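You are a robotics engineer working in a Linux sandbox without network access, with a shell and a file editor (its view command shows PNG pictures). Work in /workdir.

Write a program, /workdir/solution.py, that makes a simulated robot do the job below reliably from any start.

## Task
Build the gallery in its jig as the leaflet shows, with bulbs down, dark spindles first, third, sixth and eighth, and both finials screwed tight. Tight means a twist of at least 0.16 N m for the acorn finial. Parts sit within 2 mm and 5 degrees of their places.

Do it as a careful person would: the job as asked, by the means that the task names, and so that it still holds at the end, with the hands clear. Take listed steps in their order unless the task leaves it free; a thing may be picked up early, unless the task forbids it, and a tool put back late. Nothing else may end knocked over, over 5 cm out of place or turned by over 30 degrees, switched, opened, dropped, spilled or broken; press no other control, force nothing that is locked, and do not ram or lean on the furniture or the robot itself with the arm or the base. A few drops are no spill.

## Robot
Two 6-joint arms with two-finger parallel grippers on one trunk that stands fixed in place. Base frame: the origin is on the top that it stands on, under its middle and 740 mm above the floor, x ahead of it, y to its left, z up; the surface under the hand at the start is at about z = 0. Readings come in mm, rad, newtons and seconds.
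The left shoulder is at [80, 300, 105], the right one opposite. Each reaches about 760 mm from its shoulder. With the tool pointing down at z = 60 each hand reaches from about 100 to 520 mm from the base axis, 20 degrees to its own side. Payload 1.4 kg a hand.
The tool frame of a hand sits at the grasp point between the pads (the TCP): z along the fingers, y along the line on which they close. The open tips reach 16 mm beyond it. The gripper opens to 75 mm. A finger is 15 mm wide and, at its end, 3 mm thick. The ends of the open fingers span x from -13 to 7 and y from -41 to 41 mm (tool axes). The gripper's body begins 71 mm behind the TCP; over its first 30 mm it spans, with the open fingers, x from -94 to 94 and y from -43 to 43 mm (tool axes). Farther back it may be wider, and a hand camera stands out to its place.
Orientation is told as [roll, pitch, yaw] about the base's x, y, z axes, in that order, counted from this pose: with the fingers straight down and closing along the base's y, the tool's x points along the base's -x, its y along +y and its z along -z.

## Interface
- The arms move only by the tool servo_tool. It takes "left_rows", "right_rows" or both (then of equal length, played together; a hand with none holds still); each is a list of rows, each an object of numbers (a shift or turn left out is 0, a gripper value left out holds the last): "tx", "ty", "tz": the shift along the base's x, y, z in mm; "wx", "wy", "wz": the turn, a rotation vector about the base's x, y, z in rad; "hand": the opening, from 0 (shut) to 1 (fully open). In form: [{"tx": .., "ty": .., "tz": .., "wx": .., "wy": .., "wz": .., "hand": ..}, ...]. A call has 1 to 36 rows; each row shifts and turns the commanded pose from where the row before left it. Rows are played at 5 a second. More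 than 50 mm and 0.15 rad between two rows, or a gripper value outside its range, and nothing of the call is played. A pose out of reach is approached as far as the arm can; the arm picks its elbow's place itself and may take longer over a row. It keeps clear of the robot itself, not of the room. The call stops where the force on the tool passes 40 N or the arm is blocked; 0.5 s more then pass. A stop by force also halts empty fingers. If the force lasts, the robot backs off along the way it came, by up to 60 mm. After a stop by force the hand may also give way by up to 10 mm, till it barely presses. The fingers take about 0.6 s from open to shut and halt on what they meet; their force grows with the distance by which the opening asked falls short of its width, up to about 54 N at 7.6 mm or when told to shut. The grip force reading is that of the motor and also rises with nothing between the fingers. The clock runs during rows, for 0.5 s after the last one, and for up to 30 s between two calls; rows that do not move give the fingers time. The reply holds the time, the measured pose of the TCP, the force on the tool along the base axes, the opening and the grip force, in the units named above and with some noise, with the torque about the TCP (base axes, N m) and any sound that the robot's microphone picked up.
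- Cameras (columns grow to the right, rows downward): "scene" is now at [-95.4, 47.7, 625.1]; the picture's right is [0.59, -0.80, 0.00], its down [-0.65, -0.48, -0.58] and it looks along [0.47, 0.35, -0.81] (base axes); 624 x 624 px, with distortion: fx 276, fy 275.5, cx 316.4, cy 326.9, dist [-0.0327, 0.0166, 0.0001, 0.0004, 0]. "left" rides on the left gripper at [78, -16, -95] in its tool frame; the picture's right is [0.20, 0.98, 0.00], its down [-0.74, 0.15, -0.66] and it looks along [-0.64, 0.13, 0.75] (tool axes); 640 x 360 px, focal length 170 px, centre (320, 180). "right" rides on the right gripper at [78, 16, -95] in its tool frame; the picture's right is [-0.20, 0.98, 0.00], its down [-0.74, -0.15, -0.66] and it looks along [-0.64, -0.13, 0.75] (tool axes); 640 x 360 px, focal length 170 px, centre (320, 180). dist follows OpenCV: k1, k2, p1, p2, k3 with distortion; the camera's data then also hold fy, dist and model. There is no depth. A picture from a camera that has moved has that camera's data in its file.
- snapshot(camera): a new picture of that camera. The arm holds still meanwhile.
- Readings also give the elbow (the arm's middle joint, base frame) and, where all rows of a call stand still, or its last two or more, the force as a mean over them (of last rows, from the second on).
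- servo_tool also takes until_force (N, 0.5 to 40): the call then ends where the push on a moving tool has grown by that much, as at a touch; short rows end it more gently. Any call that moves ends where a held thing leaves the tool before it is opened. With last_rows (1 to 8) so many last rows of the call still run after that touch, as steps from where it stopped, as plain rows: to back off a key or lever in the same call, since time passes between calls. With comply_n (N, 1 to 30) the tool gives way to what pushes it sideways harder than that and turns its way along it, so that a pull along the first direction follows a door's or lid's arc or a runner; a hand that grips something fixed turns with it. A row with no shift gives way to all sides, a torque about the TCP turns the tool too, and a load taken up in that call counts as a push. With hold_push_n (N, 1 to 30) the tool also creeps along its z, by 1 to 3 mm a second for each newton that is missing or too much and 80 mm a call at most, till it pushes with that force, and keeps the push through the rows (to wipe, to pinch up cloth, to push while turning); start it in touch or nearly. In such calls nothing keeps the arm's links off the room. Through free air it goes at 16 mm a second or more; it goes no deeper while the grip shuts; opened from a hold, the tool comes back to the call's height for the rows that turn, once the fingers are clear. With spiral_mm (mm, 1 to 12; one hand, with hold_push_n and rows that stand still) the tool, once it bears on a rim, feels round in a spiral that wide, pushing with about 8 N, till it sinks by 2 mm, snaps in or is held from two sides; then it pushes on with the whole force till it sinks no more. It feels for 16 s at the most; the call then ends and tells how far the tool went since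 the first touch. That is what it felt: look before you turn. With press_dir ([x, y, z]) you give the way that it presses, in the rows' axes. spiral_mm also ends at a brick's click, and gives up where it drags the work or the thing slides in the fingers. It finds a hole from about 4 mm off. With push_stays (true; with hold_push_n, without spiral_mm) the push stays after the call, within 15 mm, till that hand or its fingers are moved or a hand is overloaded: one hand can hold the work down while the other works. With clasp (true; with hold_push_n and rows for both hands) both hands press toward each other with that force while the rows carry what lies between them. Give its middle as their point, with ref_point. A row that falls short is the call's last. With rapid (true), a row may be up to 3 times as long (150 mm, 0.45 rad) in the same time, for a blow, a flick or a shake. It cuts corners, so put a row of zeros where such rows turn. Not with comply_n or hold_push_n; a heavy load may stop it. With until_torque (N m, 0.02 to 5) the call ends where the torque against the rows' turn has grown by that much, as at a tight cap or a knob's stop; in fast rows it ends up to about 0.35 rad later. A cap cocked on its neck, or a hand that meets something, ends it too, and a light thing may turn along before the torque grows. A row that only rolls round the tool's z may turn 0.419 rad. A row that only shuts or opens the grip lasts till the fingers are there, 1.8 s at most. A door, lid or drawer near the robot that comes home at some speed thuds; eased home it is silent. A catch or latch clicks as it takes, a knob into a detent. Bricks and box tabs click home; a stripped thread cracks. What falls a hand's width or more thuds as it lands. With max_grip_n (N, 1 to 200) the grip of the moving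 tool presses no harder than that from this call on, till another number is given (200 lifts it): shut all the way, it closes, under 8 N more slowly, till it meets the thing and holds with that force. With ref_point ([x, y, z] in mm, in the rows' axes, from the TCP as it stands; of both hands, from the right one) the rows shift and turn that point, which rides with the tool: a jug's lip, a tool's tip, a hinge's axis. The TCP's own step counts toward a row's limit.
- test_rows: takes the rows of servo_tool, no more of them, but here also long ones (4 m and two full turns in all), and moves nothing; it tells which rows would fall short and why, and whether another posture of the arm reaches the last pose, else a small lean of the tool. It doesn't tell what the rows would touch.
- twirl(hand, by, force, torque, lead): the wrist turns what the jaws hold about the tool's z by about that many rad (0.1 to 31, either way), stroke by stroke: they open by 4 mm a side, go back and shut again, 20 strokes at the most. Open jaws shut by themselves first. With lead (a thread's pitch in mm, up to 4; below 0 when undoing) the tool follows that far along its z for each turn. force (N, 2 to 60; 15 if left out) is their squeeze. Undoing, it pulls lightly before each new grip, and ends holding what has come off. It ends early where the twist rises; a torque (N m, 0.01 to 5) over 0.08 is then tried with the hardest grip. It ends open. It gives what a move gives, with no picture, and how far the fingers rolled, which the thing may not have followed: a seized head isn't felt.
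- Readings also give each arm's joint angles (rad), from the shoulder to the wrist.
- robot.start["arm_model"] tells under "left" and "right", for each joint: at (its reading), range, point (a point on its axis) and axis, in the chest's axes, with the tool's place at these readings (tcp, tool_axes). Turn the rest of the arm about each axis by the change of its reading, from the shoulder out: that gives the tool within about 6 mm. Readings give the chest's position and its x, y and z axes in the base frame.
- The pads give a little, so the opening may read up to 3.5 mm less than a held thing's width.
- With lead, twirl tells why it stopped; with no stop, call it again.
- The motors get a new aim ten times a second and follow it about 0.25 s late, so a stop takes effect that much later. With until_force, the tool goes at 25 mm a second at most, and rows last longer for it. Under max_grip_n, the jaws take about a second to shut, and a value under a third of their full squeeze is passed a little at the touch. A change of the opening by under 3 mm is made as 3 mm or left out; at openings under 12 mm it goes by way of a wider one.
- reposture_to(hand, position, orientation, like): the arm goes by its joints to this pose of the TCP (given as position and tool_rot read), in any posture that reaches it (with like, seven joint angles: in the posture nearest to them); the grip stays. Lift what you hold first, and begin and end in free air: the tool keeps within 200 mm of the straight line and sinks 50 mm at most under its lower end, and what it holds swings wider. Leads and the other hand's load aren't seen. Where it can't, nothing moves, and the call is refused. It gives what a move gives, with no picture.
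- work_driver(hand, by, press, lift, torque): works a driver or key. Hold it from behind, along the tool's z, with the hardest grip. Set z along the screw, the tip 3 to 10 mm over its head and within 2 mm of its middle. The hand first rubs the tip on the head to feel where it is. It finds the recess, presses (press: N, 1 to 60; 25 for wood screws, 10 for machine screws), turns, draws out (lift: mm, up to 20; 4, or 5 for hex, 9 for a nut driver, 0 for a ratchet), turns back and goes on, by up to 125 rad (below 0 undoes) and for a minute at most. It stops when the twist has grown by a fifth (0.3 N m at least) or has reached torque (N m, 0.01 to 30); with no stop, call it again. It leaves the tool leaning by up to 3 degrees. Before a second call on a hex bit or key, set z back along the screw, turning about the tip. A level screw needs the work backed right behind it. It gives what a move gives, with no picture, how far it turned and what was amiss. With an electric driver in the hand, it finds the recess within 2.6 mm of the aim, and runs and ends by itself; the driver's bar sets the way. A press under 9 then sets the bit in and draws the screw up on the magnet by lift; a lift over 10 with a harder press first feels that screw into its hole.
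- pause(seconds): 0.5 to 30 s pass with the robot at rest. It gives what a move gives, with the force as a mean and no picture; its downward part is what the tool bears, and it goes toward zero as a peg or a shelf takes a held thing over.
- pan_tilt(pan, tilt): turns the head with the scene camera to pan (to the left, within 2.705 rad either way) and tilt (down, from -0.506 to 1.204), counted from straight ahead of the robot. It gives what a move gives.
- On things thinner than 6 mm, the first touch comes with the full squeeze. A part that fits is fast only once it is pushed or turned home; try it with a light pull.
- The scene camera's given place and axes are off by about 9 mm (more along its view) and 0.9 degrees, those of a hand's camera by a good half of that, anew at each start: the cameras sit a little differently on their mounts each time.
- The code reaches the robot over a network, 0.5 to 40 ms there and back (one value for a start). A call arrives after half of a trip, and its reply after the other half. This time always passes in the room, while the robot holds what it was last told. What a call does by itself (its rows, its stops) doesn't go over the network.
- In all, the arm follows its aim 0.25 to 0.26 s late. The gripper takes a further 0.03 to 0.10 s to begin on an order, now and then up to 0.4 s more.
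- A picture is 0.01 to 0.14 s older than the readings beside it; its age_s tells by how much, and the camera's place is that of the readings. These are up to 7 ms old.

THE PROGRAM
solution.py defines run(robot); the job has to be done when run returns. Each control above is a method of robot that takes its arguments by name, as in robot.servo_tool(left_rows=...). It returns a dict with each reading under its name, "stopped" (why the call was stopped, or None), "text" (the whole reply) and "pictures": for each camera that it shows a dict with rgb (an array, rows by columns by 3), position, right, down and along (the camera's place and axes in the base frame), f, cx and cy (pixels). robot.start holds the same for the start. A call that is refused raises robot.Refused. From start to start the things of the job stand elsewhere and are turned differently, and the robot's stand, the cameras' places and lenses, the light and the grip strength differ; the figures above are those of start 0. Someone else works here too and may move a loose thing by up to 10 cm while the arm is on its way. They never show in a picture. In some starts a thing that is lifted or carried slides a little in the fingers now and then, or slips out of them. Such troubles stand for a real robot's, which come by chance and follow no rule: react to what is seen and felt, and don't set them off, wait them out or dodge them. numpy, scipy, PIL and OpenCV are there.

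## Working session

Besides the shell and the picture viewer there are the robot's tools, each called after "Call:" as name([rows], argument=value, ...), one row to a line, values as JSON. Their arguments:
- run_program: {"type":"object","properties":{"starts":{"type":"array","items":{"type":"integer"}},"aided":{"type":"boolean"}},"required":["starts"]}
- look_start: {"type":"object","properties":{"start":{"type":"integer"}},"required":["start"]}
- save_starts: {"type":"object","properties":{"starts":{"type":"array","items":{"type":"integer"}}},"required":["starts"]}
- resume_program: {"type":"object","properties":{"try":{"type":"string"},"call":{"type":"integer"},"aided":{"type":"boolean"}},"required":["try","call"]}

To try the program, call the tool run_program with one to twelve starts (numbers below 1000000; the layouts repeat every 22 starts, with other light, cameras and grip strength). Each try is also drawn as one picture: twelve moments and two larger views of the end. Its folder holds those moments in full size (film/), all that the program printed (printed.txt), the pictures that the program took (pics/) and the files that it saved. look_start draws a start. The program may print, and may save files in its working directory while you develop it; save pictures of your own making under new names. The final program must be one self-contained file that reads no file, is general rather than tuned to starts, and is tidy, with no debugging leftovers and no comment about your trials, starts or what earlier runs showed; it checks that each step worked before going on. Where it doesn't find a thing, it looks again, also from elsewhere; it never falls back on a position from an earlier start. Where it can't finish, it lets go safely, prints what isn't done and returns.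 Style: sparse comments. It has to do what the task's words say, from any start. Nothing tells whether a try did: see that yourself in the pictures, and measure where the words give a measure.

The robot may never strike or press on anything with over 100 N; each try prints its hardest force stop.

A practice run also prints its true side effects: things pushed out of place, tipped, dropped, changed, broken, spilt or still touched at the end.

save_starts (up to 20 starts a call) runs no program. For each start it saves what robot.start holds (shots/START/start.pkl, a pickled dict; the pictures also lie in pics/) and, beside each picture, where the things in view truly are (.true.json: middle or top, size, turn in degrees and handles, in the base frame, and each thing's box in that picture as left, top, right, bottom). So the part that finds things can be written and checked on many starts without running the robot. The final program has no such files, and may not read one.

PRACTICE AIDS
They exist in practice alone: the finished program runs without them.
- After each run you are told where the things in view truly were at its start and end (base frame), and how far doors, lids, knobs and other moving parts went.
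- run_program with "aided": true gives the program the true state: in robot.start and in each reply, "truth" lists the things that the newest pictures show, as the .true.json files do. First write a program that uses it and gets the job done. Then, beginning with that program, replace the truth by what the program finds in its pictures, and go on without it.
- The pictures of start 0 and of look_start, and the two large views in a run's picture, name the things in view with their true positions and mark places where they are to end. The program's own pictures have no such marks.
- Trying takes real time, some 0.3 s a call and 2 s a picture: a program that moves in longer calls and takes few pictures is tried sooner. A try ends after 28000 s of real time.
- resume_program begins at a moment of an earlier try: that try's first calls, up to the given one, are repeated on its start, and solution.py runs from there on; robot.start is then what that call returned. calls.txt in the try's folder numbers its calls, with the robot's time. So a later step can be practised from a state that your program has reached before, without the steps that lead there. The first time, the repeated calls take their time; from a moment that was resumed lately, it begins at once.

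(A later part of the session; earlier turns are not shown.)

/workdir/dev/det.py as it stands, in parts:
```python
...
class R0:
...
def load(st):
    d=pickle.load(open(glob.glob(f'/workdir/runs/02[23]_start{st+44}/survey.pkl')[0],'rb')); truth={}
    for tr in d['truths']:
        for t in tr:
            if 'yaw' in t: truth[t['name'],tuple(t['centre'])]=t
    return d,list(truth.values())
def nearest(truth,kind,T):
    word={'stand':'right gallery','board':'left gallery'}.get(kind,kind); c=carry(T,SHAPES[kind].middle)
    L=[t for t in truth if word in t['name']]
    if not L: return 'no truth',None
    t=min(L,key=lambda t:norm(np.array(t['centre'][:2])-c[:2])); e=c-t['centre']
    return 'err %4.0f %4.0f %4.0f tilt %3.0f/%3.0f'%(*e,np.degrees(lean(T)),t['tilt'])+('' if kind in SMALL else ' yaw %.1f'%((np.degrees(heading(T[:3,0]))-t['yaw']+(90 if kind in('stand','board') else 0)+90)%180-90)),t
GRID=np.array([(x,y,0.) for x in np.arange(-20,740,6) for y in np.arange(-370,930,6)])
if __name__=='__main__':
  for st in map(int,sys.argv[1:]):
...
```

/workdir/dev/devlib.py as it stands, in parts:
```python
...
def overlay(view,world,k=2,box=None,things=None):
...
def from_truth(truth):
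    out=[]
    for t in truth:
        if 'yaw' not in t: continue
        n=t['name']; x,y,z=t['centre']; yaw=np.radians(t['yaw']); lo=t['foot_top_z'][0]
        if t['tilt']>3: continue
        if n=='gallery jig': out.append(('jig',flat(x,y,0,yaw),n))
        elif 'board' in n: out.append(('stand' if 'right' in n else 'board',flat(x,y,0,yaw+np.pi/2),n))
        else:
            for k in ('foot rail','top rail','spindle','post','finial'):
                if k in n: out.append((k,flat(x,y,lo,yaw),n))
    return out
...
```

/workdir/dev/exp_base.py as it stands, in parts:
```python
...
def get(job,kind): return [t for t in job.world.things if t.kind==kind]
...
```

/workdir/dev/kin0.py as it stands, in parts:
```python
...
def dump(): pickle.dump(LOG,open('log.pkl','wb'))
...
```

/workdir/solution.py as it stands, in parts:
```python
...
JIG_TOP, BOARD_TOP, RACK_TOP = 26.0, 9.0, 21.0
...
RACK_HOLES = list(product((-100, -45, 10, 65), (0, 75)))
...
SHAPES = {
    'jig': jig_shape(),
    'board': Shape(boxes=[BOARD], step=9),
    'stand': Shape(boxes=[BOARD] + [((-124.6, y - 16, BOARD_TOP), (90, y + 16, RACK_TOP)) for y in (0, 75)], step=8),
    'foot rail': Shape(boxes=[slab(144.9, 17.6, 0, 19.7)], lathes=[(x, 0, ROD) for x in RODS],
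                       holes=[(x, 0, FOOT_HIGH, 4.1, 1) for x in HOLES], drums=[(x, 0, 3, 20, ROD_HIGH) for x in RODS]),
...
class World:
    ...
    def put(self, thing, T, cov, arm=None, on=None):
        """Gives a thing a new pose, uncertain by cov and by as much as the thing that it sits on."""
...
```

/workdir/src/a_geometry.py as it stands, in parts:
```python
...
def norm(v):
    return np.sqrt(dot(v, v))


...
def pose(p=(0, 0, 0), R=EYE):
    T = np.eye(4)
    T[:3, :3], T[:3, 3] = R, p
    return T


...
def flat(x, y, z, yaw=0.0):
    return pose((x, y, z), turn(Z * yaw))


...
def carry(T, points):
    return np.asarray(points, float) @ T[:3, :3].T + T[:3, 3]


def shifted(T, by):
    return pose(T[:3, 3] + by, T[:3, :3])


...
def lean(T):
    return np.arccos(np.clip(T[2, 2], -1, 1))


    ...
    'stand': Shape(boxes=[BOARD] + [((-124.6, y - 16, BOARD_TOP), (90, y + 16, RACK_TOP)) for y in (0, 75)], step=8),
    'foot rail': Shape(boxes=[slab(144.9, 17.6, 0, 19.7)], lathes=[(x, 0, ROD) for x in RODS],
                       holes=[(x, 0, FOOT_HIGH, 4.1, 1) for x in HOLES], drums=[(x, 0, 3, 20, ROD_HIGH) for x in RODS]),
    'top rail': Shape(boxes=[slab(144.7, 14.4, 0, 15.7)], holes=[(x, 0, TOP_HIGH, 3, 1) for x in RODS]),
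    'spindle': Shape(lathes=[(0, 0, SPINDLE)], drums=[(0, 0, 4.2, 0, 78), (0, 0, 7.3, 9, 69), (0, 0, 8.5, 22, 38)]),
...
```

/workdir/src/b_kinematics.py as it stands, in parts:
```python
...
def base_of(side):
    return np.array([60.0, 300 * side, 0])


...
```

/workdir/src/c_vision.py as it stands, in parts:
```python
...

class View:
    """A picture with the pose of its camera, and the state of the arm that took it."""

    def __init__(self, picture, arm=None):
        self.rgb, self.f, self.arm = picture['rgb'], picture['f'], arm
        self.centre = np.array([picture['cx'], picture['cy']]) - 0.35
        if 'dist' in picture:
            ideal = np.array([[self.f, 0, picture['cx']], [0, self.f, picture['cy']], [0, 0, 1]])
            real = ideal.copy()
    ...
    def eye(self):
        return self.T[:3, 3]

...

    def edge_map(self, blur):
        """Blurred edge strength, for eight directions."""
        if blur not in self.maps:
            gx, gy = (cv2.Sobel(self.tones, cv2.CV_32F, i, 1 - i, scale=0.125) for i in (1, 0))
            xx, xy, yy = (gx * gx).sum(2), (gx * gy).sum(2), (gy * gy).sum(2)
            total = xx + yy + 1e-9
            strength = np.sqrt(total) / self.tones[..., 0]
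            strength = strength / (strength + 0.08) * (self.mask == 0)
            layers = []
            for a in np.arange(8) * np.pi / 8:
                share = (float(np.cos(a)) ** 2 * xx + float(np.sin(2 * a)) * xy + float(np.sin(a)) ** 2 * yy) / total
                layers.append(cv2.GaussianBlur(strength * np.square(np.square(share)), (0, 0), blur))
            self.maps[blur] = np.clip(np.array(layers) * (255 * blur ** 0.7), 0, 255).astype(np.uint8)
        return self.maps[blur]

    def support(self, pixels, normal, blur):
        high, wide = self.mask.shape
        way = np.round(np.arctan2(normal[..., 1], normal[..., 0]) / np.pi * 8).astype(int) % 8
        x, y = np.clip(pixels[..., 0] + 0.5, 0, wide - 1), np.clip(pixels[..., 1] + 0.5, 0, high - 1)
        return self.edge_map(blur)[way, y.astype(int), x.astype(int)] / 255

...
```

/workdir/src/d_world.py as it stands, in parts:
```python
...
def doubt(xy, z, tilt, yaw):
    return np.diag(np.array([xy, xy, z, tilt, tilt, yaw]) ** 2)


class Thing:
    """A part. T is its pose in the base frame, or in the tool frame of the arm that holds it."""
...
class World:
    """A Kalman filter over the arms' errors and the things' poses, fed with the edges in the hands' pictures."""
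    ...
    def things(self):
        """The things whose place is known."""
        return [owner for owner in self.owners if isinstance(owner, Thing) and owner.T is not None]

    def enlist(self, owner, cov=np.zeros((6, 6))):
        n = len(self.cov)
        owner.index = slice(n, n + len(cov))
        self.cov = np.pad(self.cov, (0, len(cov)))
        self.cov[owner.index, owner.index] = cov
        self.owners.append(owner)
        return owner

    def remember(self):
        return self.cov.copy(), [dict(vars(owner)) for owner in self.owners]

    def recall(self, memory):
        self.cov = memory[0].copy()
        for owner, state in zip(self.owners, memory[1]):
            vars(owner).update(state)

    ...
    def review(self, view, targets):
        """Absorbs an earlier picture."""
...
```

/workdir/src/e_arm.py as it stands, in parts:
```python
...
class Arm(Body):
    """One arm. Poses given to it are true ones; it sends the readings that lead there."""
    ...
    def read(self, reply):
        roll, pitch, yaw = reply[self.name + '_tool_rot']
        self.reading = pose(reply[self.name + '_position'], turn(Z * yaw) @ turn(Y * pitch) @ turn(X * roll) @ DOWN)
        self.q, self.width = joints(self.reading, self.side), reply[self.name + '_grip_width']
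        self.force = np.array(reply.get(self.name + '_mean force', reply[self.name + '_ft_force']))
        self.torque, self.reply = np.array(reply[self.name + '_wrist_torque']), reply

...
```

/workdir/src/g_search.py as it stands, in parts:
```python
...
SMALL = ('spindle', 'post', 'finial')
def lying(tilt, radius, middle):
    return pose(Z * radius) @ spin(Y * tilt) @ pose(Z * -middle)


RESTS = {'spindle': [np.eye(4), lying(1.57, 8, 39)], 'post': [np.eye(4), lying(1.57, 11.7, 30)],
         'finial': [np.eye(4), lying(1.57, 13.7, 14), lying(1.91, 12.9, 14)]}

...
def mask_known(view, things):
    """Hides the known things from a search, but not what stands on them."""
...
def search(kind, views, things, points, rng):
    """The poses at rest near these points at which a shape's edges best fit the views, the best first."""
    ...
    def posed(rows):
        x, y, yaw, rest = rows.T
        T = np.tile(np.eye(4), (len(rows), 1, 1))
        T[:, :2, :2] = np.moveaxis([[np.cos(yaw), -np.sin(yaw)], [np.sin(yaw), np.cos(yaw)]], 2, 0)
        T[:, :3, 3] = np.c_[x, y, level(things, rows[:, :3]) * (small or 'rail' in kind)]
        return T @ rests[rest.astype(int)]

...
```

```bash
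cd /workdir && wc -l src/* && cat > dev/det2.py <<'EOF'
exec(open('/workdir/dev/det.py').read().split("if __name__")[0])
def setup(st):
    d,truth=load(st); w=World(); r=R0(); arms={n:Arm(r,w,n) for n in('left','right')}; views=[]
    for e in d['log']:
        a=arms[e['name']]; a.sense,a.width=e['sense'],e['width']; views.append(View(e['picture'],a))
    return d,truth,w,arms,views
def show(seen): return ' '.join('%s%.0f/%.0f'%(t.kind[:2],m*100,s*100) for t,(m,s) in seen.items())
if __name__=='__main__':
  for st in map(int,sys.argv[1:]):
    d,truth,w,arms,views=setup(st); scene=View(d['scene']); left=views[:8]; t0=time.time()
    for kind in('jig','stand','leaflet'):
        m,T=search(kind,[scene],w.things,GRID,w.rng)[0]; t=w.enlist(Thing(kind)); w.put(t,T,doubt(18 if kind!='leaflet' else 30,.2,.001,.025))
    jig,stand,leaf=w.things
    print(st,' | '.join(show(w.review(v,[jig,stand]+[None])) for v in left))
    print('   ',' | '.join(show(w.review(v,[leaf])) for v in left))
    for t in w.things: print('   ',t.kind,nearest(truth,t.kind,t.T)[0],end='')
    print('  %.1fs'%(time.time()-t0),arms['left'].errors[6:12]*1e3)
EOF
(python dev/det2.py 0 1 2 3 4 5 6 7 8 9 10 > /tmp/a.txt 2>&1 & python dev/det2.py 11 12 13 14 15 16 17 18 19 20 21 > /tmp/b.txt 2>&1; wait); cat /tmp/a.txt /tmp/b.txt | cut -c1-230
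```

```text
  239 src/a_geometry.py
  105 src/b_kinematics.py
  180 src/c_vision.py
  225 src/d_world.py
   99 src/e_arm.py
  147 src/f_planner.py
   96 src/g_search.py
  146 src/h_hands.py
 1237 total
0 ji99/18 st99/9 | st91/46 | ji89/50 st96/35 | st83/39 ji93/25 | ji88/32 st93/20 |  |  | ji96/22
    le80/57 | le100/20 | le100/20 | le90/42 | le95/53 | le100/30 |  | 
    jig err   -4   -1   -1 tilt   0/  0 yaw 0.0    stand err   -4   -1   -1 tilt   0/  0 yaw -0.0    leaflet err  -31   -1    0 tilt   0/  0 yaw -0.1  3.9s [ 0.    5.07 -3.97  6.54  0.46 33.13]
1 ji95/42 st88/27 | st89/51 | st94/48 ji88/36 | st88/39 ji95/27 | ji95/59 st84/40 | ji100/5 |  | ji83/21
    le100/47 | le100/19 | le100/22 | le100/53 | le100/34 | le100/31 |  | 
    jig err   -7   -1   -1 tilt   0/  0 yaw -0.1    stand err   -8   -2   -1 tilt   0/  0 yaw -0.2    leaflet err  -35   -3    0 tilt   0/  0 yaw -0.3  4.1s [ -0.     6.28   6.89  12.28 -11.11  16.24]
2 ji93/37 st99/13 | ji91/35 st97/36 | ji95/44 st93/45 | ji93/56 st100/8 | ji94/46 st89/38 |  |  | 
     |  |  |  |  | le17/62 | le13/54 | le5/15
    jig err   -5   -3   -1 tilt   0/  0 yaw -0.7    stand err   -7   -3   -0 tilt   0/  0 yaw -0.6    leaflet no truth  4.0s [  0.    10.78  -3.79   7.25 -13.31  -9.2 ]
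3 ji98/17 st91/13 | st87/47 | ji86/50 st92/37 | st79/41 ji91/25 | ji90/32 st79/24 |  |  | ji87/19
    le77/57 | le100/20 | le100/20 | le94/46 | le95/50 | le100/30 |  | 
    jig err   -2    3   -1 tilt   0/  0 yaw 0.7    stand err    1    3   -1 tilt   0/  0 yaw 0.2    leaflet err  -29    5    0 tilt   0/  0 yaw 0.4  4.1s [  0.     5.95   1.75 -14.87  31.25  19.38]
4 ji95/39 st88/23 | st88/51 | st94/47 ji87/37 | st89/36 ji94/26 | ji94/58 st85/38 | ji100/5 |  | ji84/18
    le100/46 | le100/19 | le100/18 | le90/54 | le100/34 | le100/32 |  | 
    jig err   -8   -0   -1 tilt   0/  0 yaw 0.1    stand err   -7   -0   -1 tilt   0/  0 yaw 0.1    leaflet err  -35    1    0 tilt   0/  0 yaw -0.2  4.0s [ 0.   15.37  8.17 10.62  1.04 20.84]
5 ji96/20 st100/9 | st93/43 | ji89/49 st94/35 | st86/41 ji98/25 | ji91/31 st89/20 |  |  | ji97/21
    le28/49 | le94/19 | le33/20 | le62/57 | le43/38 | le63/26 |  | 
    jig err    2   -3   -1 tilt   0/  0 yaw -0.2    stand err    0   -3   -1 tilt   0/  0 yaw -0.5    leaflet err   23  -14   -0 tilt   0/  0 yaw 0.7  4.1s [  0.     7.12   0.37 -23.22 -17.31  23.93]
6 ji91/42 st85/25 | st86/51 | ji83/44 st93/47 | st85/35 ji93/26 | ji92/54 st82/41 | ji100/3 |  | ji81/23
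    le91/46 |  | le100/14 | le89/51 | le91/46 | le84/42 |  | le82/15
    jig err   -6    3   -1 tilt   0/  0 yaw 0.1    stand err   -6    3   -1 tilt   0/  0 yaw 0.0    leaflet err  -34    3    0 tilt   0/  0 yaw -0.5  4.3s [ -0.     9.45   3.49   7.17   6.77 -30.86]
7 ji68/10 st92/8 | st93/49 | ji89/55 st95/36 | st86/38 ji92/26 | ji92/37 st90/22 | ji100/3 |  | ji93/25
    le84/61 | le100/22 | le88/22 | le94/47 | le87/62 | le65/35 |  | le100/14
    jig err  -19    5   -1 tilt   0/  0 yaw 0.5    stand err  -16    5   -1 tilt   0/  0 yaw 0.4    leaflet err  -45    8    0 tilt   0/  0 yaw 0.3  4.5s [-0.    5.81 16.86 47.82 58.47 54.47]
8 ji94/39 st86/22 | st88/51 | ji81/49 st95/47 | st87/38 ji96/27 | ji95/63 st85/46 | ji100/4 |  | ji81/29
    le97/53 | le100/23 | le100/20 | le93/62 | le100/20 | le100/30 |  | 
    jig err   -2    3   -1 tilt   0/  0 yaw 0.1    stand err   -2    3   -1 tilt   0/  0 yaw 0.0    leaflet err  -30    3    0 tilt   0/  0 yaw 0.0  4.3s [  0.     4.89  -1.36  -6.32   2.91 -71.72]
9 ji99/14 st97/9 | st91/49 | ji88/54 st95/39 | st83/39 ji88/27 | ji93/37 st90/27 |  |  | ji90/36
     |  |  |  |  | le26/78 | le70/47 | le16/50
    jig err  -15   -1   -1 tilt   0/  0 yaw -0.0    stand err  -15   -1   -0 tilt   0/  0 yaw -0.1    leaflet err -460  675    0 tilt   0/  0 yaw 75.5  4.3s [ -0.    -5.1   18.    44.56  -3.16 -12.62]
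10 ji97/43 st89/25 | st91/48 | st97/47 ji94/36 | st89/39 ji95/27 | ji97/62 st88/38 |  |  | ji92/12
    le100/53 | le100/16 | le100/23 | le100/54 | le100/34 | le100/32 |  | 
    jig err    3   -1   -1 tilt   0/  0 yaw -0.2    stand err    2   -2   -1 tilt   0/  0 yaw -0.2    leaflet err  -25   -3    0 tilt   0/  0 yaw 0.0  4.2s [  0.    12.61  -7.37 -22.29 -11.77   0.66]
11 ji95/29 st82/29 | st88/51 | st94/46 ji97/33 | ji91/35 st85/40 | st90/52 ji95/41 |  |  | 
    le100/36 | le100/22 | le100/18 | le100/41 | le100/15 | le100/30 |  | 
    jig err  -16   -4   -1 tilt   0/  0 yaw -0.5    stand err  -20   -4   -0 tilt   0/  0 yaw -0.8    leaflet err  -44   -7    0 tilt   0/  0 yaw -0.9  3.9s [ -0.     6.    16.02  45.29 -29.54  -1.35]
12 ji94/33 st100/10 | st96/39 ji96/27 | ji89/46 st92/38 | ji93/43 st94/27 | ji94/45 st89/28 |  |  | 
    le63/72 | le94/46 | le79/50 | le100/55 | le82/38 |  |  | 
    jig err  -12   -4   -1 tilt   0/  0 yaw -0.5    stand err  -15   -5   -0 tilt   0/  0 yaw -0.8    leaflet err  -40   -5    0 tilt   0/  0 yaw -0.1  4.0s [ -0.    17.37  12.32  19.03 -15.14  38.62]
13 ji95/48 st91/29 | st93/52 | ji92/43 st94/47 | st92/32 ji97/26 | ji93/54 st88/44 | ji71/12 |  | ji83/30
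    le100/38 | le100/20 | le100/18 | le100/55 | le100/38 | le100/34 |  | 
    jig err  -17    3   -1 tilt   0/  0 yaw 0.1    stand err  -16    3   -1 tilt   0/  0 yaw 0.1    leaflet err  -44    4    0 tilt   0/  0 yaw -0.1  4.0s [ -0.    -3.82  21.51  47.38   9.93 -17.21]
14 ji96/48 st90/31 | st89/50 | ji90/45 st94/46 | st88/35 ji97/26 | ji93/55 st83/38 |  |  | ji92/11
    le97/43 |  | le100/20 | le90/53 | le97/39 | le100/36 |  | 
    jig err   -2    7   -1 tilt   0/  0 yaw 0.4    stand err    1    6   -0 tilt   0/  0 yaw 0.4    leaflet err  -30    8    0 tilt   0/  0 yaw -0.0  4.0s [  0.    11.59  -1.3  -10.65  32.56 -43.57]
15 ji100/11 st97/8 | st91/40 | ji92/52 st96/36 | st83/39 ji94/23 | ji93/32 st88/23 |  |  | ji92/16
    le80/62 |  | le94/23 | le94/43 | le89/64 | le70/41 |  | le100/18
    jig err   16   -2   -1 tilt   0/  0 yaw -0.1    stand err   15   -2   -1 tilt   0/  0 yaw -0.1    leaflet err  -11   -2    0 tilt   0/  0 yaw 0.4  3.9s [ -0.     6.25 -23.75 -50.14 -16.83  -1.32]
16 ji100/12 st98/8 | st90/42 | ji87/53 st94/35 | st82/40 ji98/24 | ji93/27 st91/19 |  |  | ji96/4
    le52/53 | le45/76 | le31/57 | le57/27 | le53/59 |  |  | 
    jig err   16    3   -1 tilt   0/  0 yaw 0.1    stand err   17    3   -1 tilt   0/  0 yaw -0.3    leaflet err   42 -428    0 tilt   0/  0 yaw -0.0  4.3s [  0.     6.27 -22.75 -59.61  17.81  17.45]
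17 ji90/34 st92/19 | ji90/49 st90/40 | ji83/54 st88/48 | ji89/58 st99/12 | ji87/60 st81/41 |  |  | 
    le19/19 |  |  |  | le21/18 | le4/66 | le22/64 | le38/26
    jig err    1   -1   -1 tilt   0/  0 yaw 0.1    stand err    1   -2   -1 tilt   0/  0 yaw -0.3    leaflet no truth  4.4s [-0.   15.74 -7.87 -4.13  2.85 -8.28]
18 ji99/14 st100/8 | st92/49 | ji90/54 st94/36 | st83/48 ji99/27 | ji91/37 st88/28 |  |  | ji92/35
    le84/62 | le100/20 | le89/24 | le90/41 | le98/57 | le100/34 |  | le91/15
    jig err   -9    2   -1 tilt   0/  0 yaw -0.2    stand err  -10    2   -0 tilt   0/  0 yaw -0.1    leaflet err  -35    0    0 tilt   0/  0 yaw -0.1  4.3s [ -0.     5.84   1.79  28.18  -2.05 -40.48]
19 ji100/13 st96/8 | st91/44 | ji88/52 st93/36 | st80/38 ji93/25 | ji91/30 st84/21 |  |  | ji90/20
    le80/61 |  | le94/23 | le97/43 | le89/62 | le63/36 |  | le100/16
    jig err    2   -1   -1 tilt   0/  0 yaw -0.0    stand err    2   -1   -0 tilt   0/  0 yaw -0.1    leaflet err  -24   -1    0 tilt   0/  0 yaw -0.2  4.1s [ -0.     6.5  -11.18 -12.88  -5.68  19.29]
20 ji100/13 st100/9 | st92/45 | ji87/54 st91/34 | st84/39 ji90/25 | ji91/30 st89/22 |  |  | ji95/22
    le42/62 | le43/82 | le43/59 | le0/26 | le42/32 |  |  | 
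    jig err    4   -2   -1 tilt   0/  0 yaw -0.6    stand err    1   -2   -0 tilt   0/  0 yaw -0.9    leaflet err   44 -414    0 tilt   0/  0 yaw 1.5  4.5s [ -0.     5.47  -7.57 -19.93 -38.06 -38.29]
21 ji96/43 st86/27 | st92/50 | ji83/42 st95/47 | st89/39 ji94/26 | ji96/59 st85/38 |  |  | ji87/17
    le33/24 |  | le57/16 |  | le50/22 |  |  | le21/19
    jig err    2    0   -1 tilt   0/  0 yaw -0.1    stand err    1    0   -0 tilt   0/  0 yaw 0.3    leaflet err -523   69    0 tilt   0/  0 yaw -87.7  4.3s [ -0.     2.7   -3.3  -23.36  -5.67 -18.18]
```

```bash
cd /workdir && cat > dev/det3.py <<'EOF'
exec(open('/workdir/dev/det2.py').read().split("if __name__")[-2].split('\n',0)[0] if False else open('/workdir/dev/det2.py').read().rsplit("if __name__",1)[0])
def prior_for(kind,T,things):
    if kind not in SMALL: return doubt(4,.2,.001,.02)
    if lean(T)>1: return doubt(3,1,.1,.12)
    return doubt(3,.3,.01,1e-4)
def trial(w,t,T,views):
    w.put(t,T,prior_for(t.kind,T,w.things)); seen=[r[t] for r in (w.review(v,[t]) for v in views) if r]
    m,s=np.array(seen+[(0,.1)]).T; return m@s/s.sum(),seen
if __name__=='__main__':
  for st in map(int,sys.argv[1:]):
    d,truth,w,arms,views=setup(st); scene=View(d['scene']); left=views[:8]; t00=time.time()
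    for kind in('jig','stand'):
        m,T=search(kind,[scene],w.things,GRID,w.rng)[0]; t=w.enlist(Thing(kind)); w.put(t,T,doubt(18,.2,.001,.025))
    for v in left: w.review(v,w.things+[None])
    off=w.things[0].middle-[t for t in truth if 'jig' in t['name']][0]['centre']; off[2]=0
    for kind in('leaflet','board','foot rail','top rail','post','post','finial','finial'):
        t0=time.time()
        for v in left: w.review(v,[]); mask_known(v,w.things)
        pts=GRID[(norm(GRID-base_of(1))<700)]
        res=search(kind,left,w.things,pts,w.rng); t=w.enlist(Thing(kind)); mem=w.remember(); out=[]; picked=[]
        for m,T in res:
            if len(picked)<3 and all(norm(carry(T,t.shape.middle)-carry(P,t.shape.middle))>15 or T[:3,2]@P[:3,2]<.8 for P in picked):
                picked.append(T); sc,seen=trial(w,t,T,left); out.append((sc,m,w.remember(),seen,t.T)); w.recall(mem)
        if not out: print(st,kind,'NONE'); continue
        best=max(out,key=lambda o:o[0]+o[1]); w.recall(best[2]); e,tr=nearest(truth,kind,shifted(t.T,-off))
        bad=tr and (norm((t.middle-off-tr['centre'])[:2])>(12 if kind!='leaflet' else 40) or abs(np.degrees(lean(t.T))-tr['tilt'])>15)
        print(st,'BAD' if bad else '   ',kind.ljust(9),e,' | '.join('%.2f %.2f'%o[:2] for o in out),len(best[3]),'%.1fs'%(time.time()-t0),flush=True)
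    pickle.dump((w.remember(),),open(f'/tmp/det{st}.pkl','wb')) if 0 else None
    for t in w.things: t.match=1
    for v in left: w.review(v,[])
    ims=[overlay(v,w,1) for v in left]; cv2.imwrite(f'/tmp/det{st}.png',np.vstack([np.hstack(ims[k:k+3]+[ims[0]*0]*(k==6)) for k in(0,3,6)])[...,::-1])
EOF
(timeout 560 python dev/det3.py 0 1 2 > /tmp/a.txt 2>&1 & timeout 560 python dev/det3.py 7 16 17 > /tmp/b.txt 2>&1; wait); cat /tmp/a.txt /tmp/b.txt | cut -c1-200
```

```text
0     leaflet   err  -27   -0    0 tilt   0/  0 yaw -0.1 0.88 0.45 | 0.43 0.25 | 0.41 0.23 6 6.5s
0 BAD board     err    1   38   -0 tilt   0/  0 yaw 0.0 0.58 0.24 | 0.50 0.23 | 0.50 0.22 6 6.0s
0     foot rail err   -1   -1   -0 tilt   0/  0 yaw 0.1 0.92 0.37 | 0.63 0.25 | 0.44 0.22 5 5.3s
0     top rail  err   -1   -0    0 tilt   0/  0 yaw -0.4 0.79 0.31 | 0.47 0.29 | 0.33 0.28 5 4.7s
0     post      err   -0   -1   -0 tilt   0/  0 0.80 0.31 | 0.91 0.30 | 0.52 0.21 3 2.0s
0     post      err   -0   -1   -0 tilt   0/  0 0.80 0.31 | 0.56 0.25 | 0.53 0.22 2 2.0s
0     finial    err   -1   -1    0 tilt   0/  0 0.92 0.37 | 0.92 0.34 | 0.70 0.31 4 2.0s
0     finial    err    0   -0   -0 tilt  89/ 90 0.92 0.34 | 0.71 0.29 | 0.56 0.28 4 1.9s
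1     leaflet   err  -28   -2    0 tilt   0/  0 yaw -0.3 0.95 0.45 | 0.54 0.24 | 0.44 0.23 6 7.2s
1 BAD board     err    0   32   -0 tilt   0/  0 yaw -0.2 0.50 0.27 | 0.55 0.26 | 0.45 0.25 6 6.0s
1     foot rail err    0   -1   -0 tilt   0/  0 yaw -0.2 0.90 0.34 | 0.41 0.20 | 0.28 0.19 5 5.2s
1     top rail  err    1   -0    0 tilt   0/  0 yaw 0.2 0.84 0.36 | 0.63 0.31 | 0.44 0.30 6 5.3s
1     post      err    2   -0   -0 tilt   0/  0 0.87 0.32 | 0.37 0.24 | 0.55 0.23 2 2.5s
1     post      err    1   -8    6 tilt  97/ 90 0.39 0.24 | 0.38 0.20 | 0.66 0.18 3 2.7s
1     finial    err    1   -1   -0 tilt   0/  0 0.94 0.41 | 0.89 0.33 | 0.65 0.31 5 2.3s
1     finial    err    1   -1    0 tilt   0/  0 0.89 0.34 | 0.72 0.30 | 0.61 0.27 4 2.0s
2     leaflet   no truth 0.75 0.38 | 0.73 0.30 | 0.66 0.26 5 6.4s
2     board     err   -0    1   -0 tilt   0/  0 yaw -0.4 0.90 0.36 | 0.90 0.26 | 0.90 0.23 6 5.7s
2     foot rail err    0    1   -0 tilt   0/  0 yaw -0.4 0.92 0.35 | 0.62 0.25 | 0.43 0.17 4 4.7s
2     top rail  err    0    1   -0 tilt   0/  0 yaw -0.3 0.82 0.40 | 0.86 0.35 | 0.56 0.32 4 4.8s
2     post      err    2    2    0 tilt  90/ 90 0.67 0.23 | 0.72 0.22 | 0.56 0.21 5 2.3s
2     post      err    5    1    0 tilt   0/  0 0.67 0.23 | 0.52 0.22 | 0.54 0.21 2 2.1s
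2     finial    err    1    0    0 tilt   0/  0 0.89 0.33 | 0.72 0.30 | 0.75 0.29 3 1.9s
2     finial    err    1   -1   -0 tilt 110/109 0.87 0.26 | 0.64 0.25 | 0.66 0.23 4 1.9s
7     leaflet   err  -26    2    0 tilt   0/  0 yaw 0.3 0.83 0.42 | 0.52 0.25 | 0.52 0.25 7 7.5s
7     board     err   -3   -1   -0 tilt   0/  0 yaw 0.5 0.88 0.31 | 0.64 0.31 | 0.60 0.31 6 6.0s
7     foot rail err   -3   -0   -0 tilt   0/  0 yaw 0.6 0.90 0.37 | 0.57 0.27 | 0.41 0.21 5 5.3s
7     top rail  err   -3   -0    0 tilt   0/  0 yaw 0.5 0.76 0.37 | 0.74 0.31 | 0.48 0.30 6 5.5s
7     post      err   -4    0    0 tilt   0/  0 0.89 0.32 | 0.69 0.21 | 0.56 0.21 4 2.2s
7     post      err   -5   -1    1 tilt  89/ 90 0.69 0.22 | 0.66 0.21 | 0.48 0.21 3 2.5s
7 BAD finial    err   -4  -14    2 tilt  85/110 0.79 0.36 | 0.81 0.35 | 0.88 0.33 4 2.2s
7     finial    err   -3    1    0 tilt 110/109 0.91 0.33 | 0.82 0.32 | 0.68 0.29 6 2.1s
16     leaflet   err  -27    1    0 tilt   0/  0 yaw 0.4 0.84 0.44 | 0.55 0.23 | 0.50 0.23 6 6.4s
16     board     err   -2   -1   -1 tilt   0/  0 yaw 0.0 0.81 0.29 | 0.60 0.29 | 0.62 0.29 6 5.5s
16     foot rail err   -1   -1   -0 tilt   0/  0 yaw 0.0 0.90 0.37 | 0.55 0.25 | 0.89 0.22 5 4.8s
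16     top rail  err   -1   -0    0 tilt   0/  0 yaw 0.1 0.81 0.38 | 0.37 0.33 | 0.55 0.30 5 4.8s
16     post      err   -1   -0   -0 tilt   0/  0 0.81 0.32 | 0.69 0.31 | 0.89 0.31 2 2.0s
16     post      err   -1   -0    0 tilt   0/  0 0.81 0.32 | 0.73 0.30 | 0.75 0.30 3 2.0s
16     finial    err   -2   -1    0 tilt   0/  0 0.92 0.42 | 0.60 0.31 | 0.68 0.29 4 2.4s
16 BAD finial    err -295 -883  -13 tilt 109/  0 0.57 0.23 | 0.54 0.23 | 0.50 0.22 1 1.7s
17     leaflet   no truth 0.67 0.36 | 0.59 0.29 | 0.74 0.27 5 6.9s
17 BAD board     err   -1  -13   -1 tilt   0/  0 yaw -0.4 0.61 0.32 | 0.41 0.24 | 0.61 0.23 6 5.8s
17     foot rail err   -1    2   -0 tilt   0/  0 yaw -0.1 0.84 0.34 | 0.57 0.23 | 0.52 0.22 4 4.9s
17 BAD top rail  err   -4  261   -9 tilt   0/  0 yaw -7.7 0.51 0.24 | 0.48 0.24 | 0.50 0.23 4 5.1s
17     post      err   -1    2    0 tilt   0/  0 0.83 0.31 | 0.78 0.28 | 0.49 0.27 3 2.1s
17     post      err   -3    3   -0 tilt   0/  0 0.40 0.29 | 0.54 0.27 | 0.79 0.27 3 2.2s
17     finial    err   -2    2    0 tilt   0/  0 0.87 0.32 | 0.62 0.28 | 0.53 0.28 2 1.9s
17     finial    err   -1    2    0 tilt   0/  0 0.87 0.26 | 0.71 0.26 | 0.60 0.24 3 1.9s
```

View /tmp/det1.png

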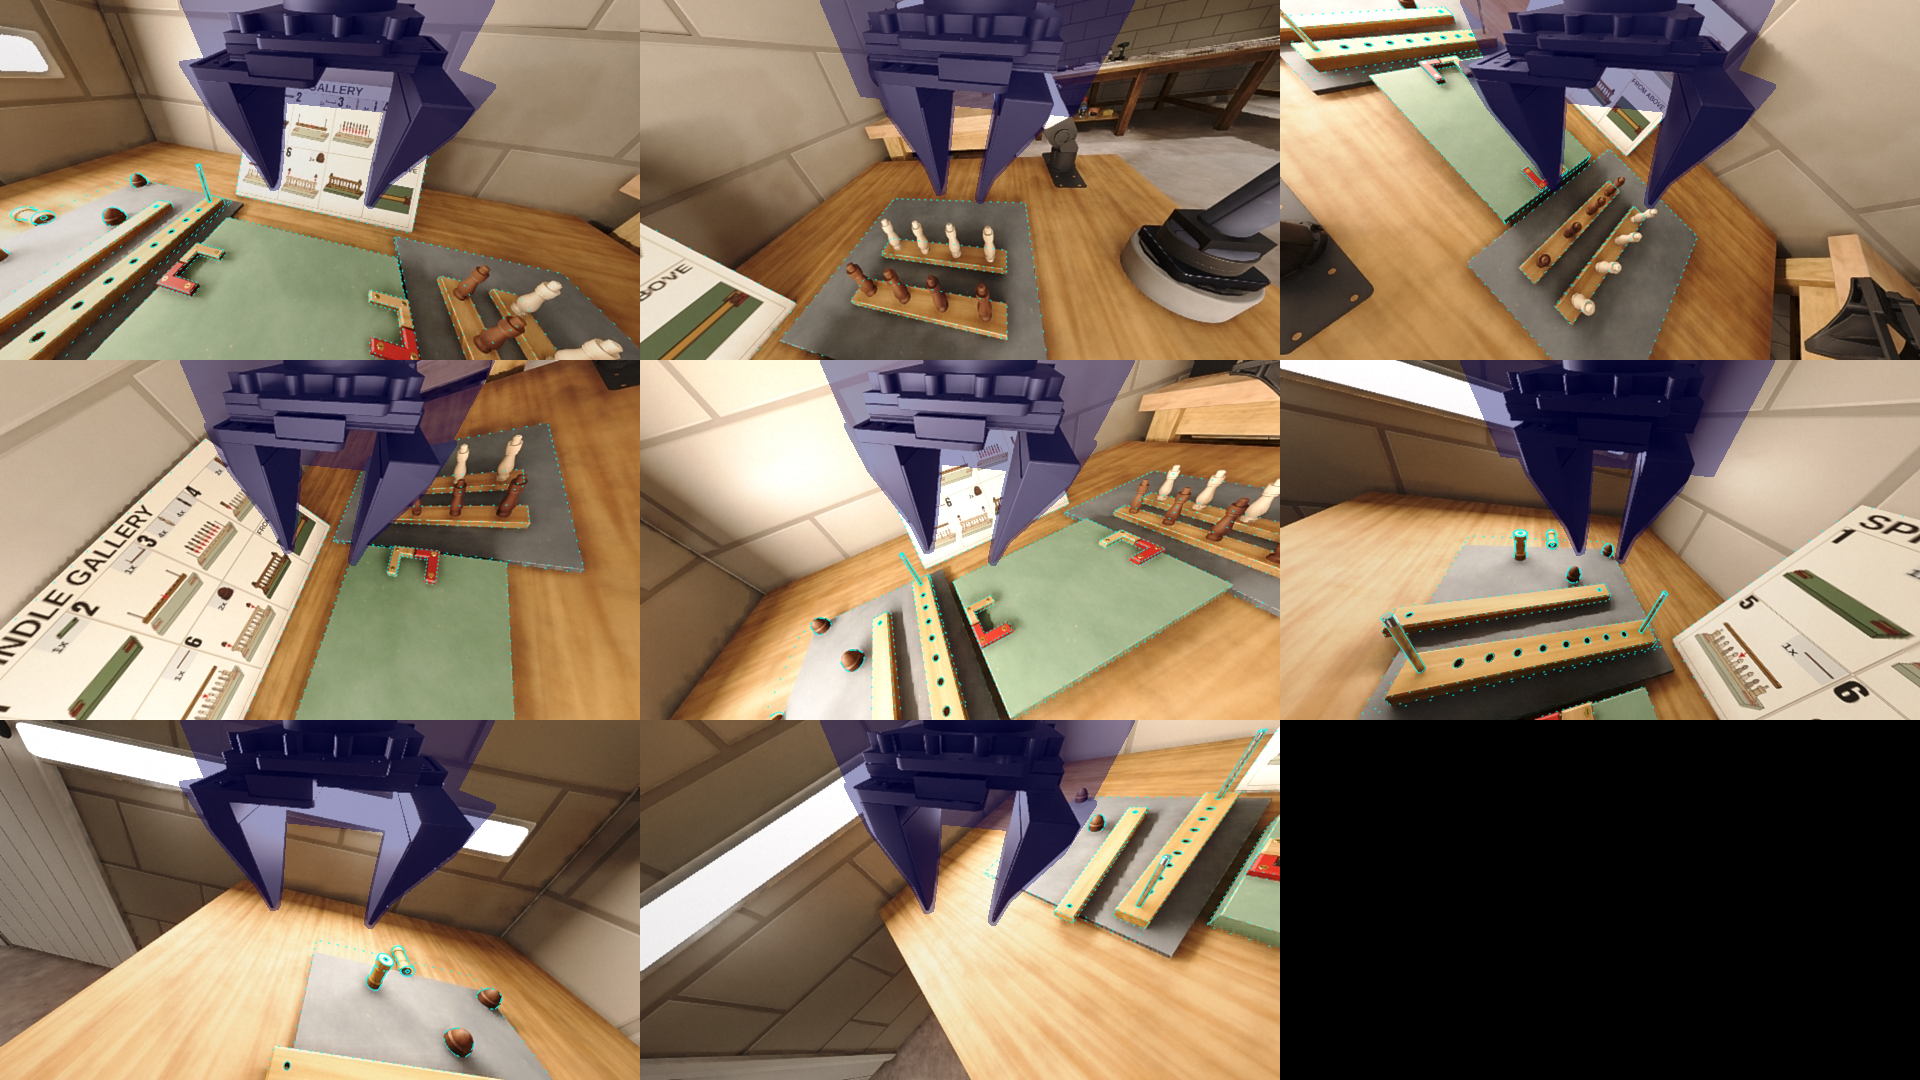

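View /tmp/det17.png

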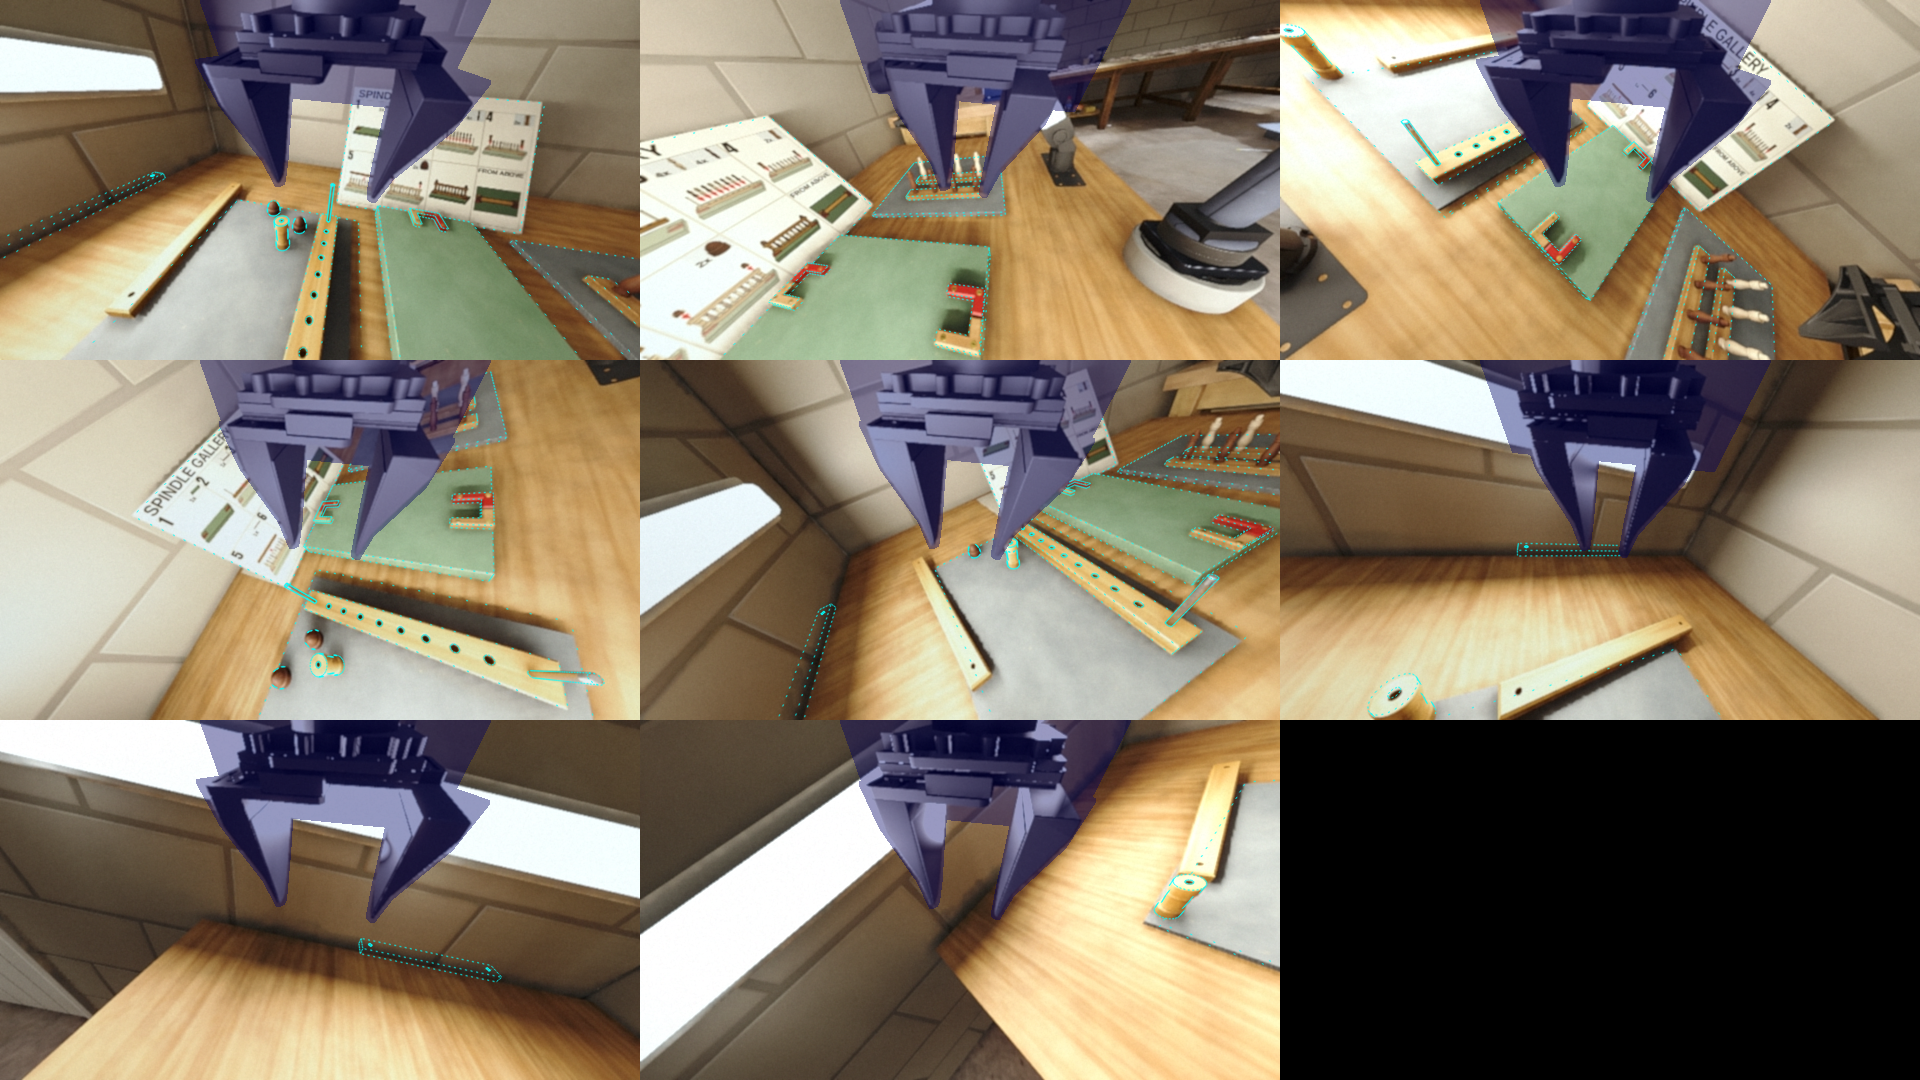

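```bash
cd /workdir && python - <<'EOF'
def sub(path,old,new,count=1):
    s=open(path).read(); assert old in s,(path,old); open(path,'w').write(s.replace(old,new,count))
v='src/c_vision.py'
s=open(v).read(); a=s.index('    def edge_map('); b=s.index('    def support(')
s=s[:a]+'''    def edge_map(self, blur):
        """Thinned edges, blurred, for eight directions."""
        if not self.maps:
            gx, gy = (cv2.Sobel(self.tones, cv2.CV_32F, i, 1 - i, scale=0.125) / self.tones[..., :1] for i in (1, 0))
            xx, xy, yy = dot(gx, gx), dot(gx, gy), dot(gy, gy)
            total, angle = xx + yy, np.arctan2(2 * xy, xx - yy) / 2
            ridge = cv2.Canny(*((np.sqrt(total) * f(angle) * 1e4).astype(np.int16) for f in (np.cos, np.sin)), 150, 150,
                              L2gradient=True)
            lines = (ridge > 0) * (self.mask == 0) * total / (total + FAINT ** 2)
            self.maps[0] = [lines * np.cos(angle - k * np.pi / 8) ** 12 for k in range(8)]
        if blur not in self.maps:
            layers = np.array([cv2.GaussianBlur(layer, (0, 0), blur) for layer in self.maps[0]]) * 2.5 * blur
            layers = np.minimum(layers, 1) - CROSS * np.minimum(np.roll(layers, 4, 0), 1)
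            self.maps[blur] = (np.maximum(layers, 0) * 255).astype(np.uint8)
        return self.maps[blur]

'''+s[b:]
s=s.replace("class View:","FAINT, CROSS = 0.035, 0.0\n\n\nclass View:")
open(v,'w').write(s)
g='src/g_search.py'
sub(g,"lying(1.91, 12.9, 14)]}","lying(1.91, 12.9, 14)],\n         'foot rail': [np.eye(4), pose(Z * BOARD_TOP)], 'top rail': [np.eye(4), pose(Z * BOARD_TOP)]}")
sub(g,"* (small or 'rail' in kind)]","* small]")
EOF
cat > dev/det4.py <<'EOF'
# caches calibrated views with truth-refined things
exec(open('/workdir/dev/det2.py').read().rsplit("if __name__",1)[0])
ORDER=('leaflet','foot rail','top rail','board','finial','post')
def true_pose(kind,t,off):
    c=np.array(t['centre'])+off; yaw=np.radians(t['yaw'])
    if kind=='board': yaw+=np.pi/2
    if kind in SMALL and t['tilt']>3: return None
    return flat(c[0],c[1],t['foot_top_z'][0],yaw)
for st in map(int,sys.argv[1:]):
    d,truth,w,arms,views=setup(st); scene=View(d['scene']); left=views[:8]
    for kind in('jig','stand'):
        m,T=search(kind,[scene],w.things,GRID,w.rng)[0]; t=w.enlist(Thing(kind)); w.put(t,T,doubt(18,.2,.001,.025))
    for v in left: w.review(v,w.things+[None])
    jig,stand=w.things; off=jig.middle-[t for t in truth if 'jig' in t['name']][0]['centre']; off[2]=0
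    for x,y in RACK_HOLES: w.put(w.enlist(Thing('spindle')),stand.T@flat(x,y,12),doubt(.7,.3,.02,1e-4),on=stand)
    for v in left: w.review(v,w.things[2:])
    out=[]
    for kind in ORDER:
        for v in left: w.review(v,[])
        known=[(t.kind,t.T) for t in w.things]; targets=[]
        Ts=[v.T for v in left]; masks=[np.packbits(v.mask) for v in left]
        for tr in [t for t in truth if {'board':'left gallery'}.get(kind,kind) in t['name']]:
            T=true_pose(kind,tr,off)
            if T is None: targets.append((np.array(tr['centre'])+off,tr['tilt'])); continue
            t=w.enlist(Thing(kind)); w.put(t,T,doubt(3,.2,.001,1e-4 if kind in SMALL else .02))
            for v in left: w.review(v,[t])
            targets.append((t.middle,0))
        out.append((kind,known,targets,Ts,masks))
    pickle.dump(out,open(f'/tmp/cal{st}.pkl','wb')); print(st,nearest(truth,'jig',jig.T)[0],[len(o[2]) for o in out],flush=True)
EOF
cat > dev/det5.py <<'EOF'
exec(open('/workdir/dev/det2.py').read().rsplit("if __name__",1)[0])
exec(sys.argv[1]); kinds=sys.argv[2].split(','); tab={}
for st in map(int,sys.argv[3:]):
    d,truth=load(st); left=[View(e['picture']) for e in d['log'][:8]]; rng=np.random.default_rng(st)
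    for kind,known,targets,Ts,masks in pickle.load(open(f'/tmp/cal{st}.pkl','rb')):
        if not targets or not any(k in kind for k in kinds): continue
        things=[]
        for k,T in known: t=Thing(k); t.T=T; things.append(t)
        for v,T,m in zip(left,Ts,masks): v.T=T; v.mask=np.unpackbits(m).reshape(360,640); mask_known(v,things)
        res=search(kind,left,things,GRID[(norm(GRID-base_of(1))<700)],rng); sh=SHAPES[kind]
        ok=lambda T,c,tilt: norm(carry(T,sh.middle)-c)<(9 if kind in SMALL else 7) and abs(np.degrees(lean(T))-tilt)<30
        false=max([m for m,T in res if all(norm(carry(T,sh.middle)-c)>(30 if kind in SMALL else 7) for c,_ in targets)]+[0])
        for c,tilt in targets:
            best=max([m for m,T in res if ok(T,c,tilt)]+[0]); near=max([m for m,T in res if not ok(T,c,tilt) and norm(carry(T,sh.middle)-c)<30]+[0])
            tab.setdefault(kind,[]).append('%d%s:%.0f/%.0f%s'%(st,'L' if tilt else '',best*100,max(false,near)*100,'!' if best<max(false,near) else ''))
for k,v in tab.items(): print(k,' '.join(v))
EOF
(timeout 560 python dev/det4.py 0 1 2 3 4 5 6 7 8 9 10 > /tmp/a.txt 2>&1 & timeout 560 python dev/det4.py 11 12 13 14 15 16 17 18 19 20 21 > /tmp/b.txt 2>&1; wait); cat /tmp/a.txt /tmp/b.txt | cut -c1-200 | grep -v "\[1, 1, 1, 1, 2, 2\]"
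(timeout 400 python dev/det5.py "" rail,board,post,finial 0 1 2 4 6 7 10 16 17 18 20 > /tmp/a.txt 2>&1 & timeout 400 python dev/det5.py "CROSS=.4" rail,board,post,finial 0 1 2 4 6 7 10 16 17 18 20 > /tmp/b.txt 2>&1; wait); cat /tmp/a.txt /tmp/b.txt
```

```text
2 err   -6   -3   -1 tilt   0/  0 yaw -0.7 [0, 1, 1, 1, 2, 2]
17 err    0   -1   -1 tilt   0/  0 yaw 0.0 [0, 1, 1, 1, 2, 2]
foot rail 0:49/29 1:44/0 2:0/31! 4:47/26 6:43/26 7:43/26 10:47/0 16:50/35 17:42/27 18:48/32 20:48/30
top rail 0:0/34! 1:0/34! 2:58/37 4:54/35 6:53/43 7:0/33! 10:53/33 16:0/37! 17:0/30! 18:0/34! 20:45/34
board 0:49/39 1:51/32 2:56/40 4:49/34 6:51/32 7:51/38 10:50/36 16:48/36 17:55/44 18:55/42 20:50/35
finial 0:43/37 0L:50/30 1:52/36 1:44/40 2L:32/36! 2:49/43 4:43/42 4:45/39 6L:31/33! 6:46/36 7L:37/34 7L:39/34 10:56/39 10:47/38 16L:0/30! 16:54/38 17:41/35 17:44/36 18:55/45 18:45/40 20L:37/36 20:51/34
post 0:38/33 0:37/33 1:42/31 1L:28/31! 2:0/33! 2L:36/33 4L:0/24! 4:40/0 6:35/0 6:42/0 7L:29/31! 7:40/31 10L:0/35! 10:42/35 16:36/36 16:41/36 17:0/33! 17:44/33 18:46/34 18L:29/34! 20:41/30 20:37/30
foot rail 0:48/28 1:47/25 2:0/23! 4:0/24! 6:42/21 7:42/26 10:0/28! 16:49/31 17:41/25 18:47/29 20:47/30
top rail 0:0/34! 1:0/28! 2:0/38! 4:52/34 6:51/43 7:0/33! 10:0/33! 16:0/37! 17:0/30! 18:0/34! 20:47/34
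board 0:49/38 1:51/32 2:59/41 4:49/34 6:50/32 7:51/37 10:0/36! 16:47/36 17:55/44 18:55/41 20:50/35
finial 0:43/36 0L:49/35 1:51/34 1:43/40 2L:35/34 2:49/41 4:42/41 4:45/39 6L:30/32! 6:46/40 7L:0/41! 7L:37/33 10:54/36 10:46/37 16L:0/31! 16:52/38 17:40/34 17:43/34 18:53/44 18:45/39 20L:35/34 20:51/36
post 0:38/31 0:36/31 1:41/30 1L:29/30! 2:0/37! 2L:35/37! 4L:26/25 4:39/25 6:34/22 6:42/25 7L:26/32! 7:39/32 10L:0/35! 10:41/35 16:35/35! 16:40/35 17:0/33! 17:43/33 18:47/36 18L:0/36! 20:40/30 20:36/30
```

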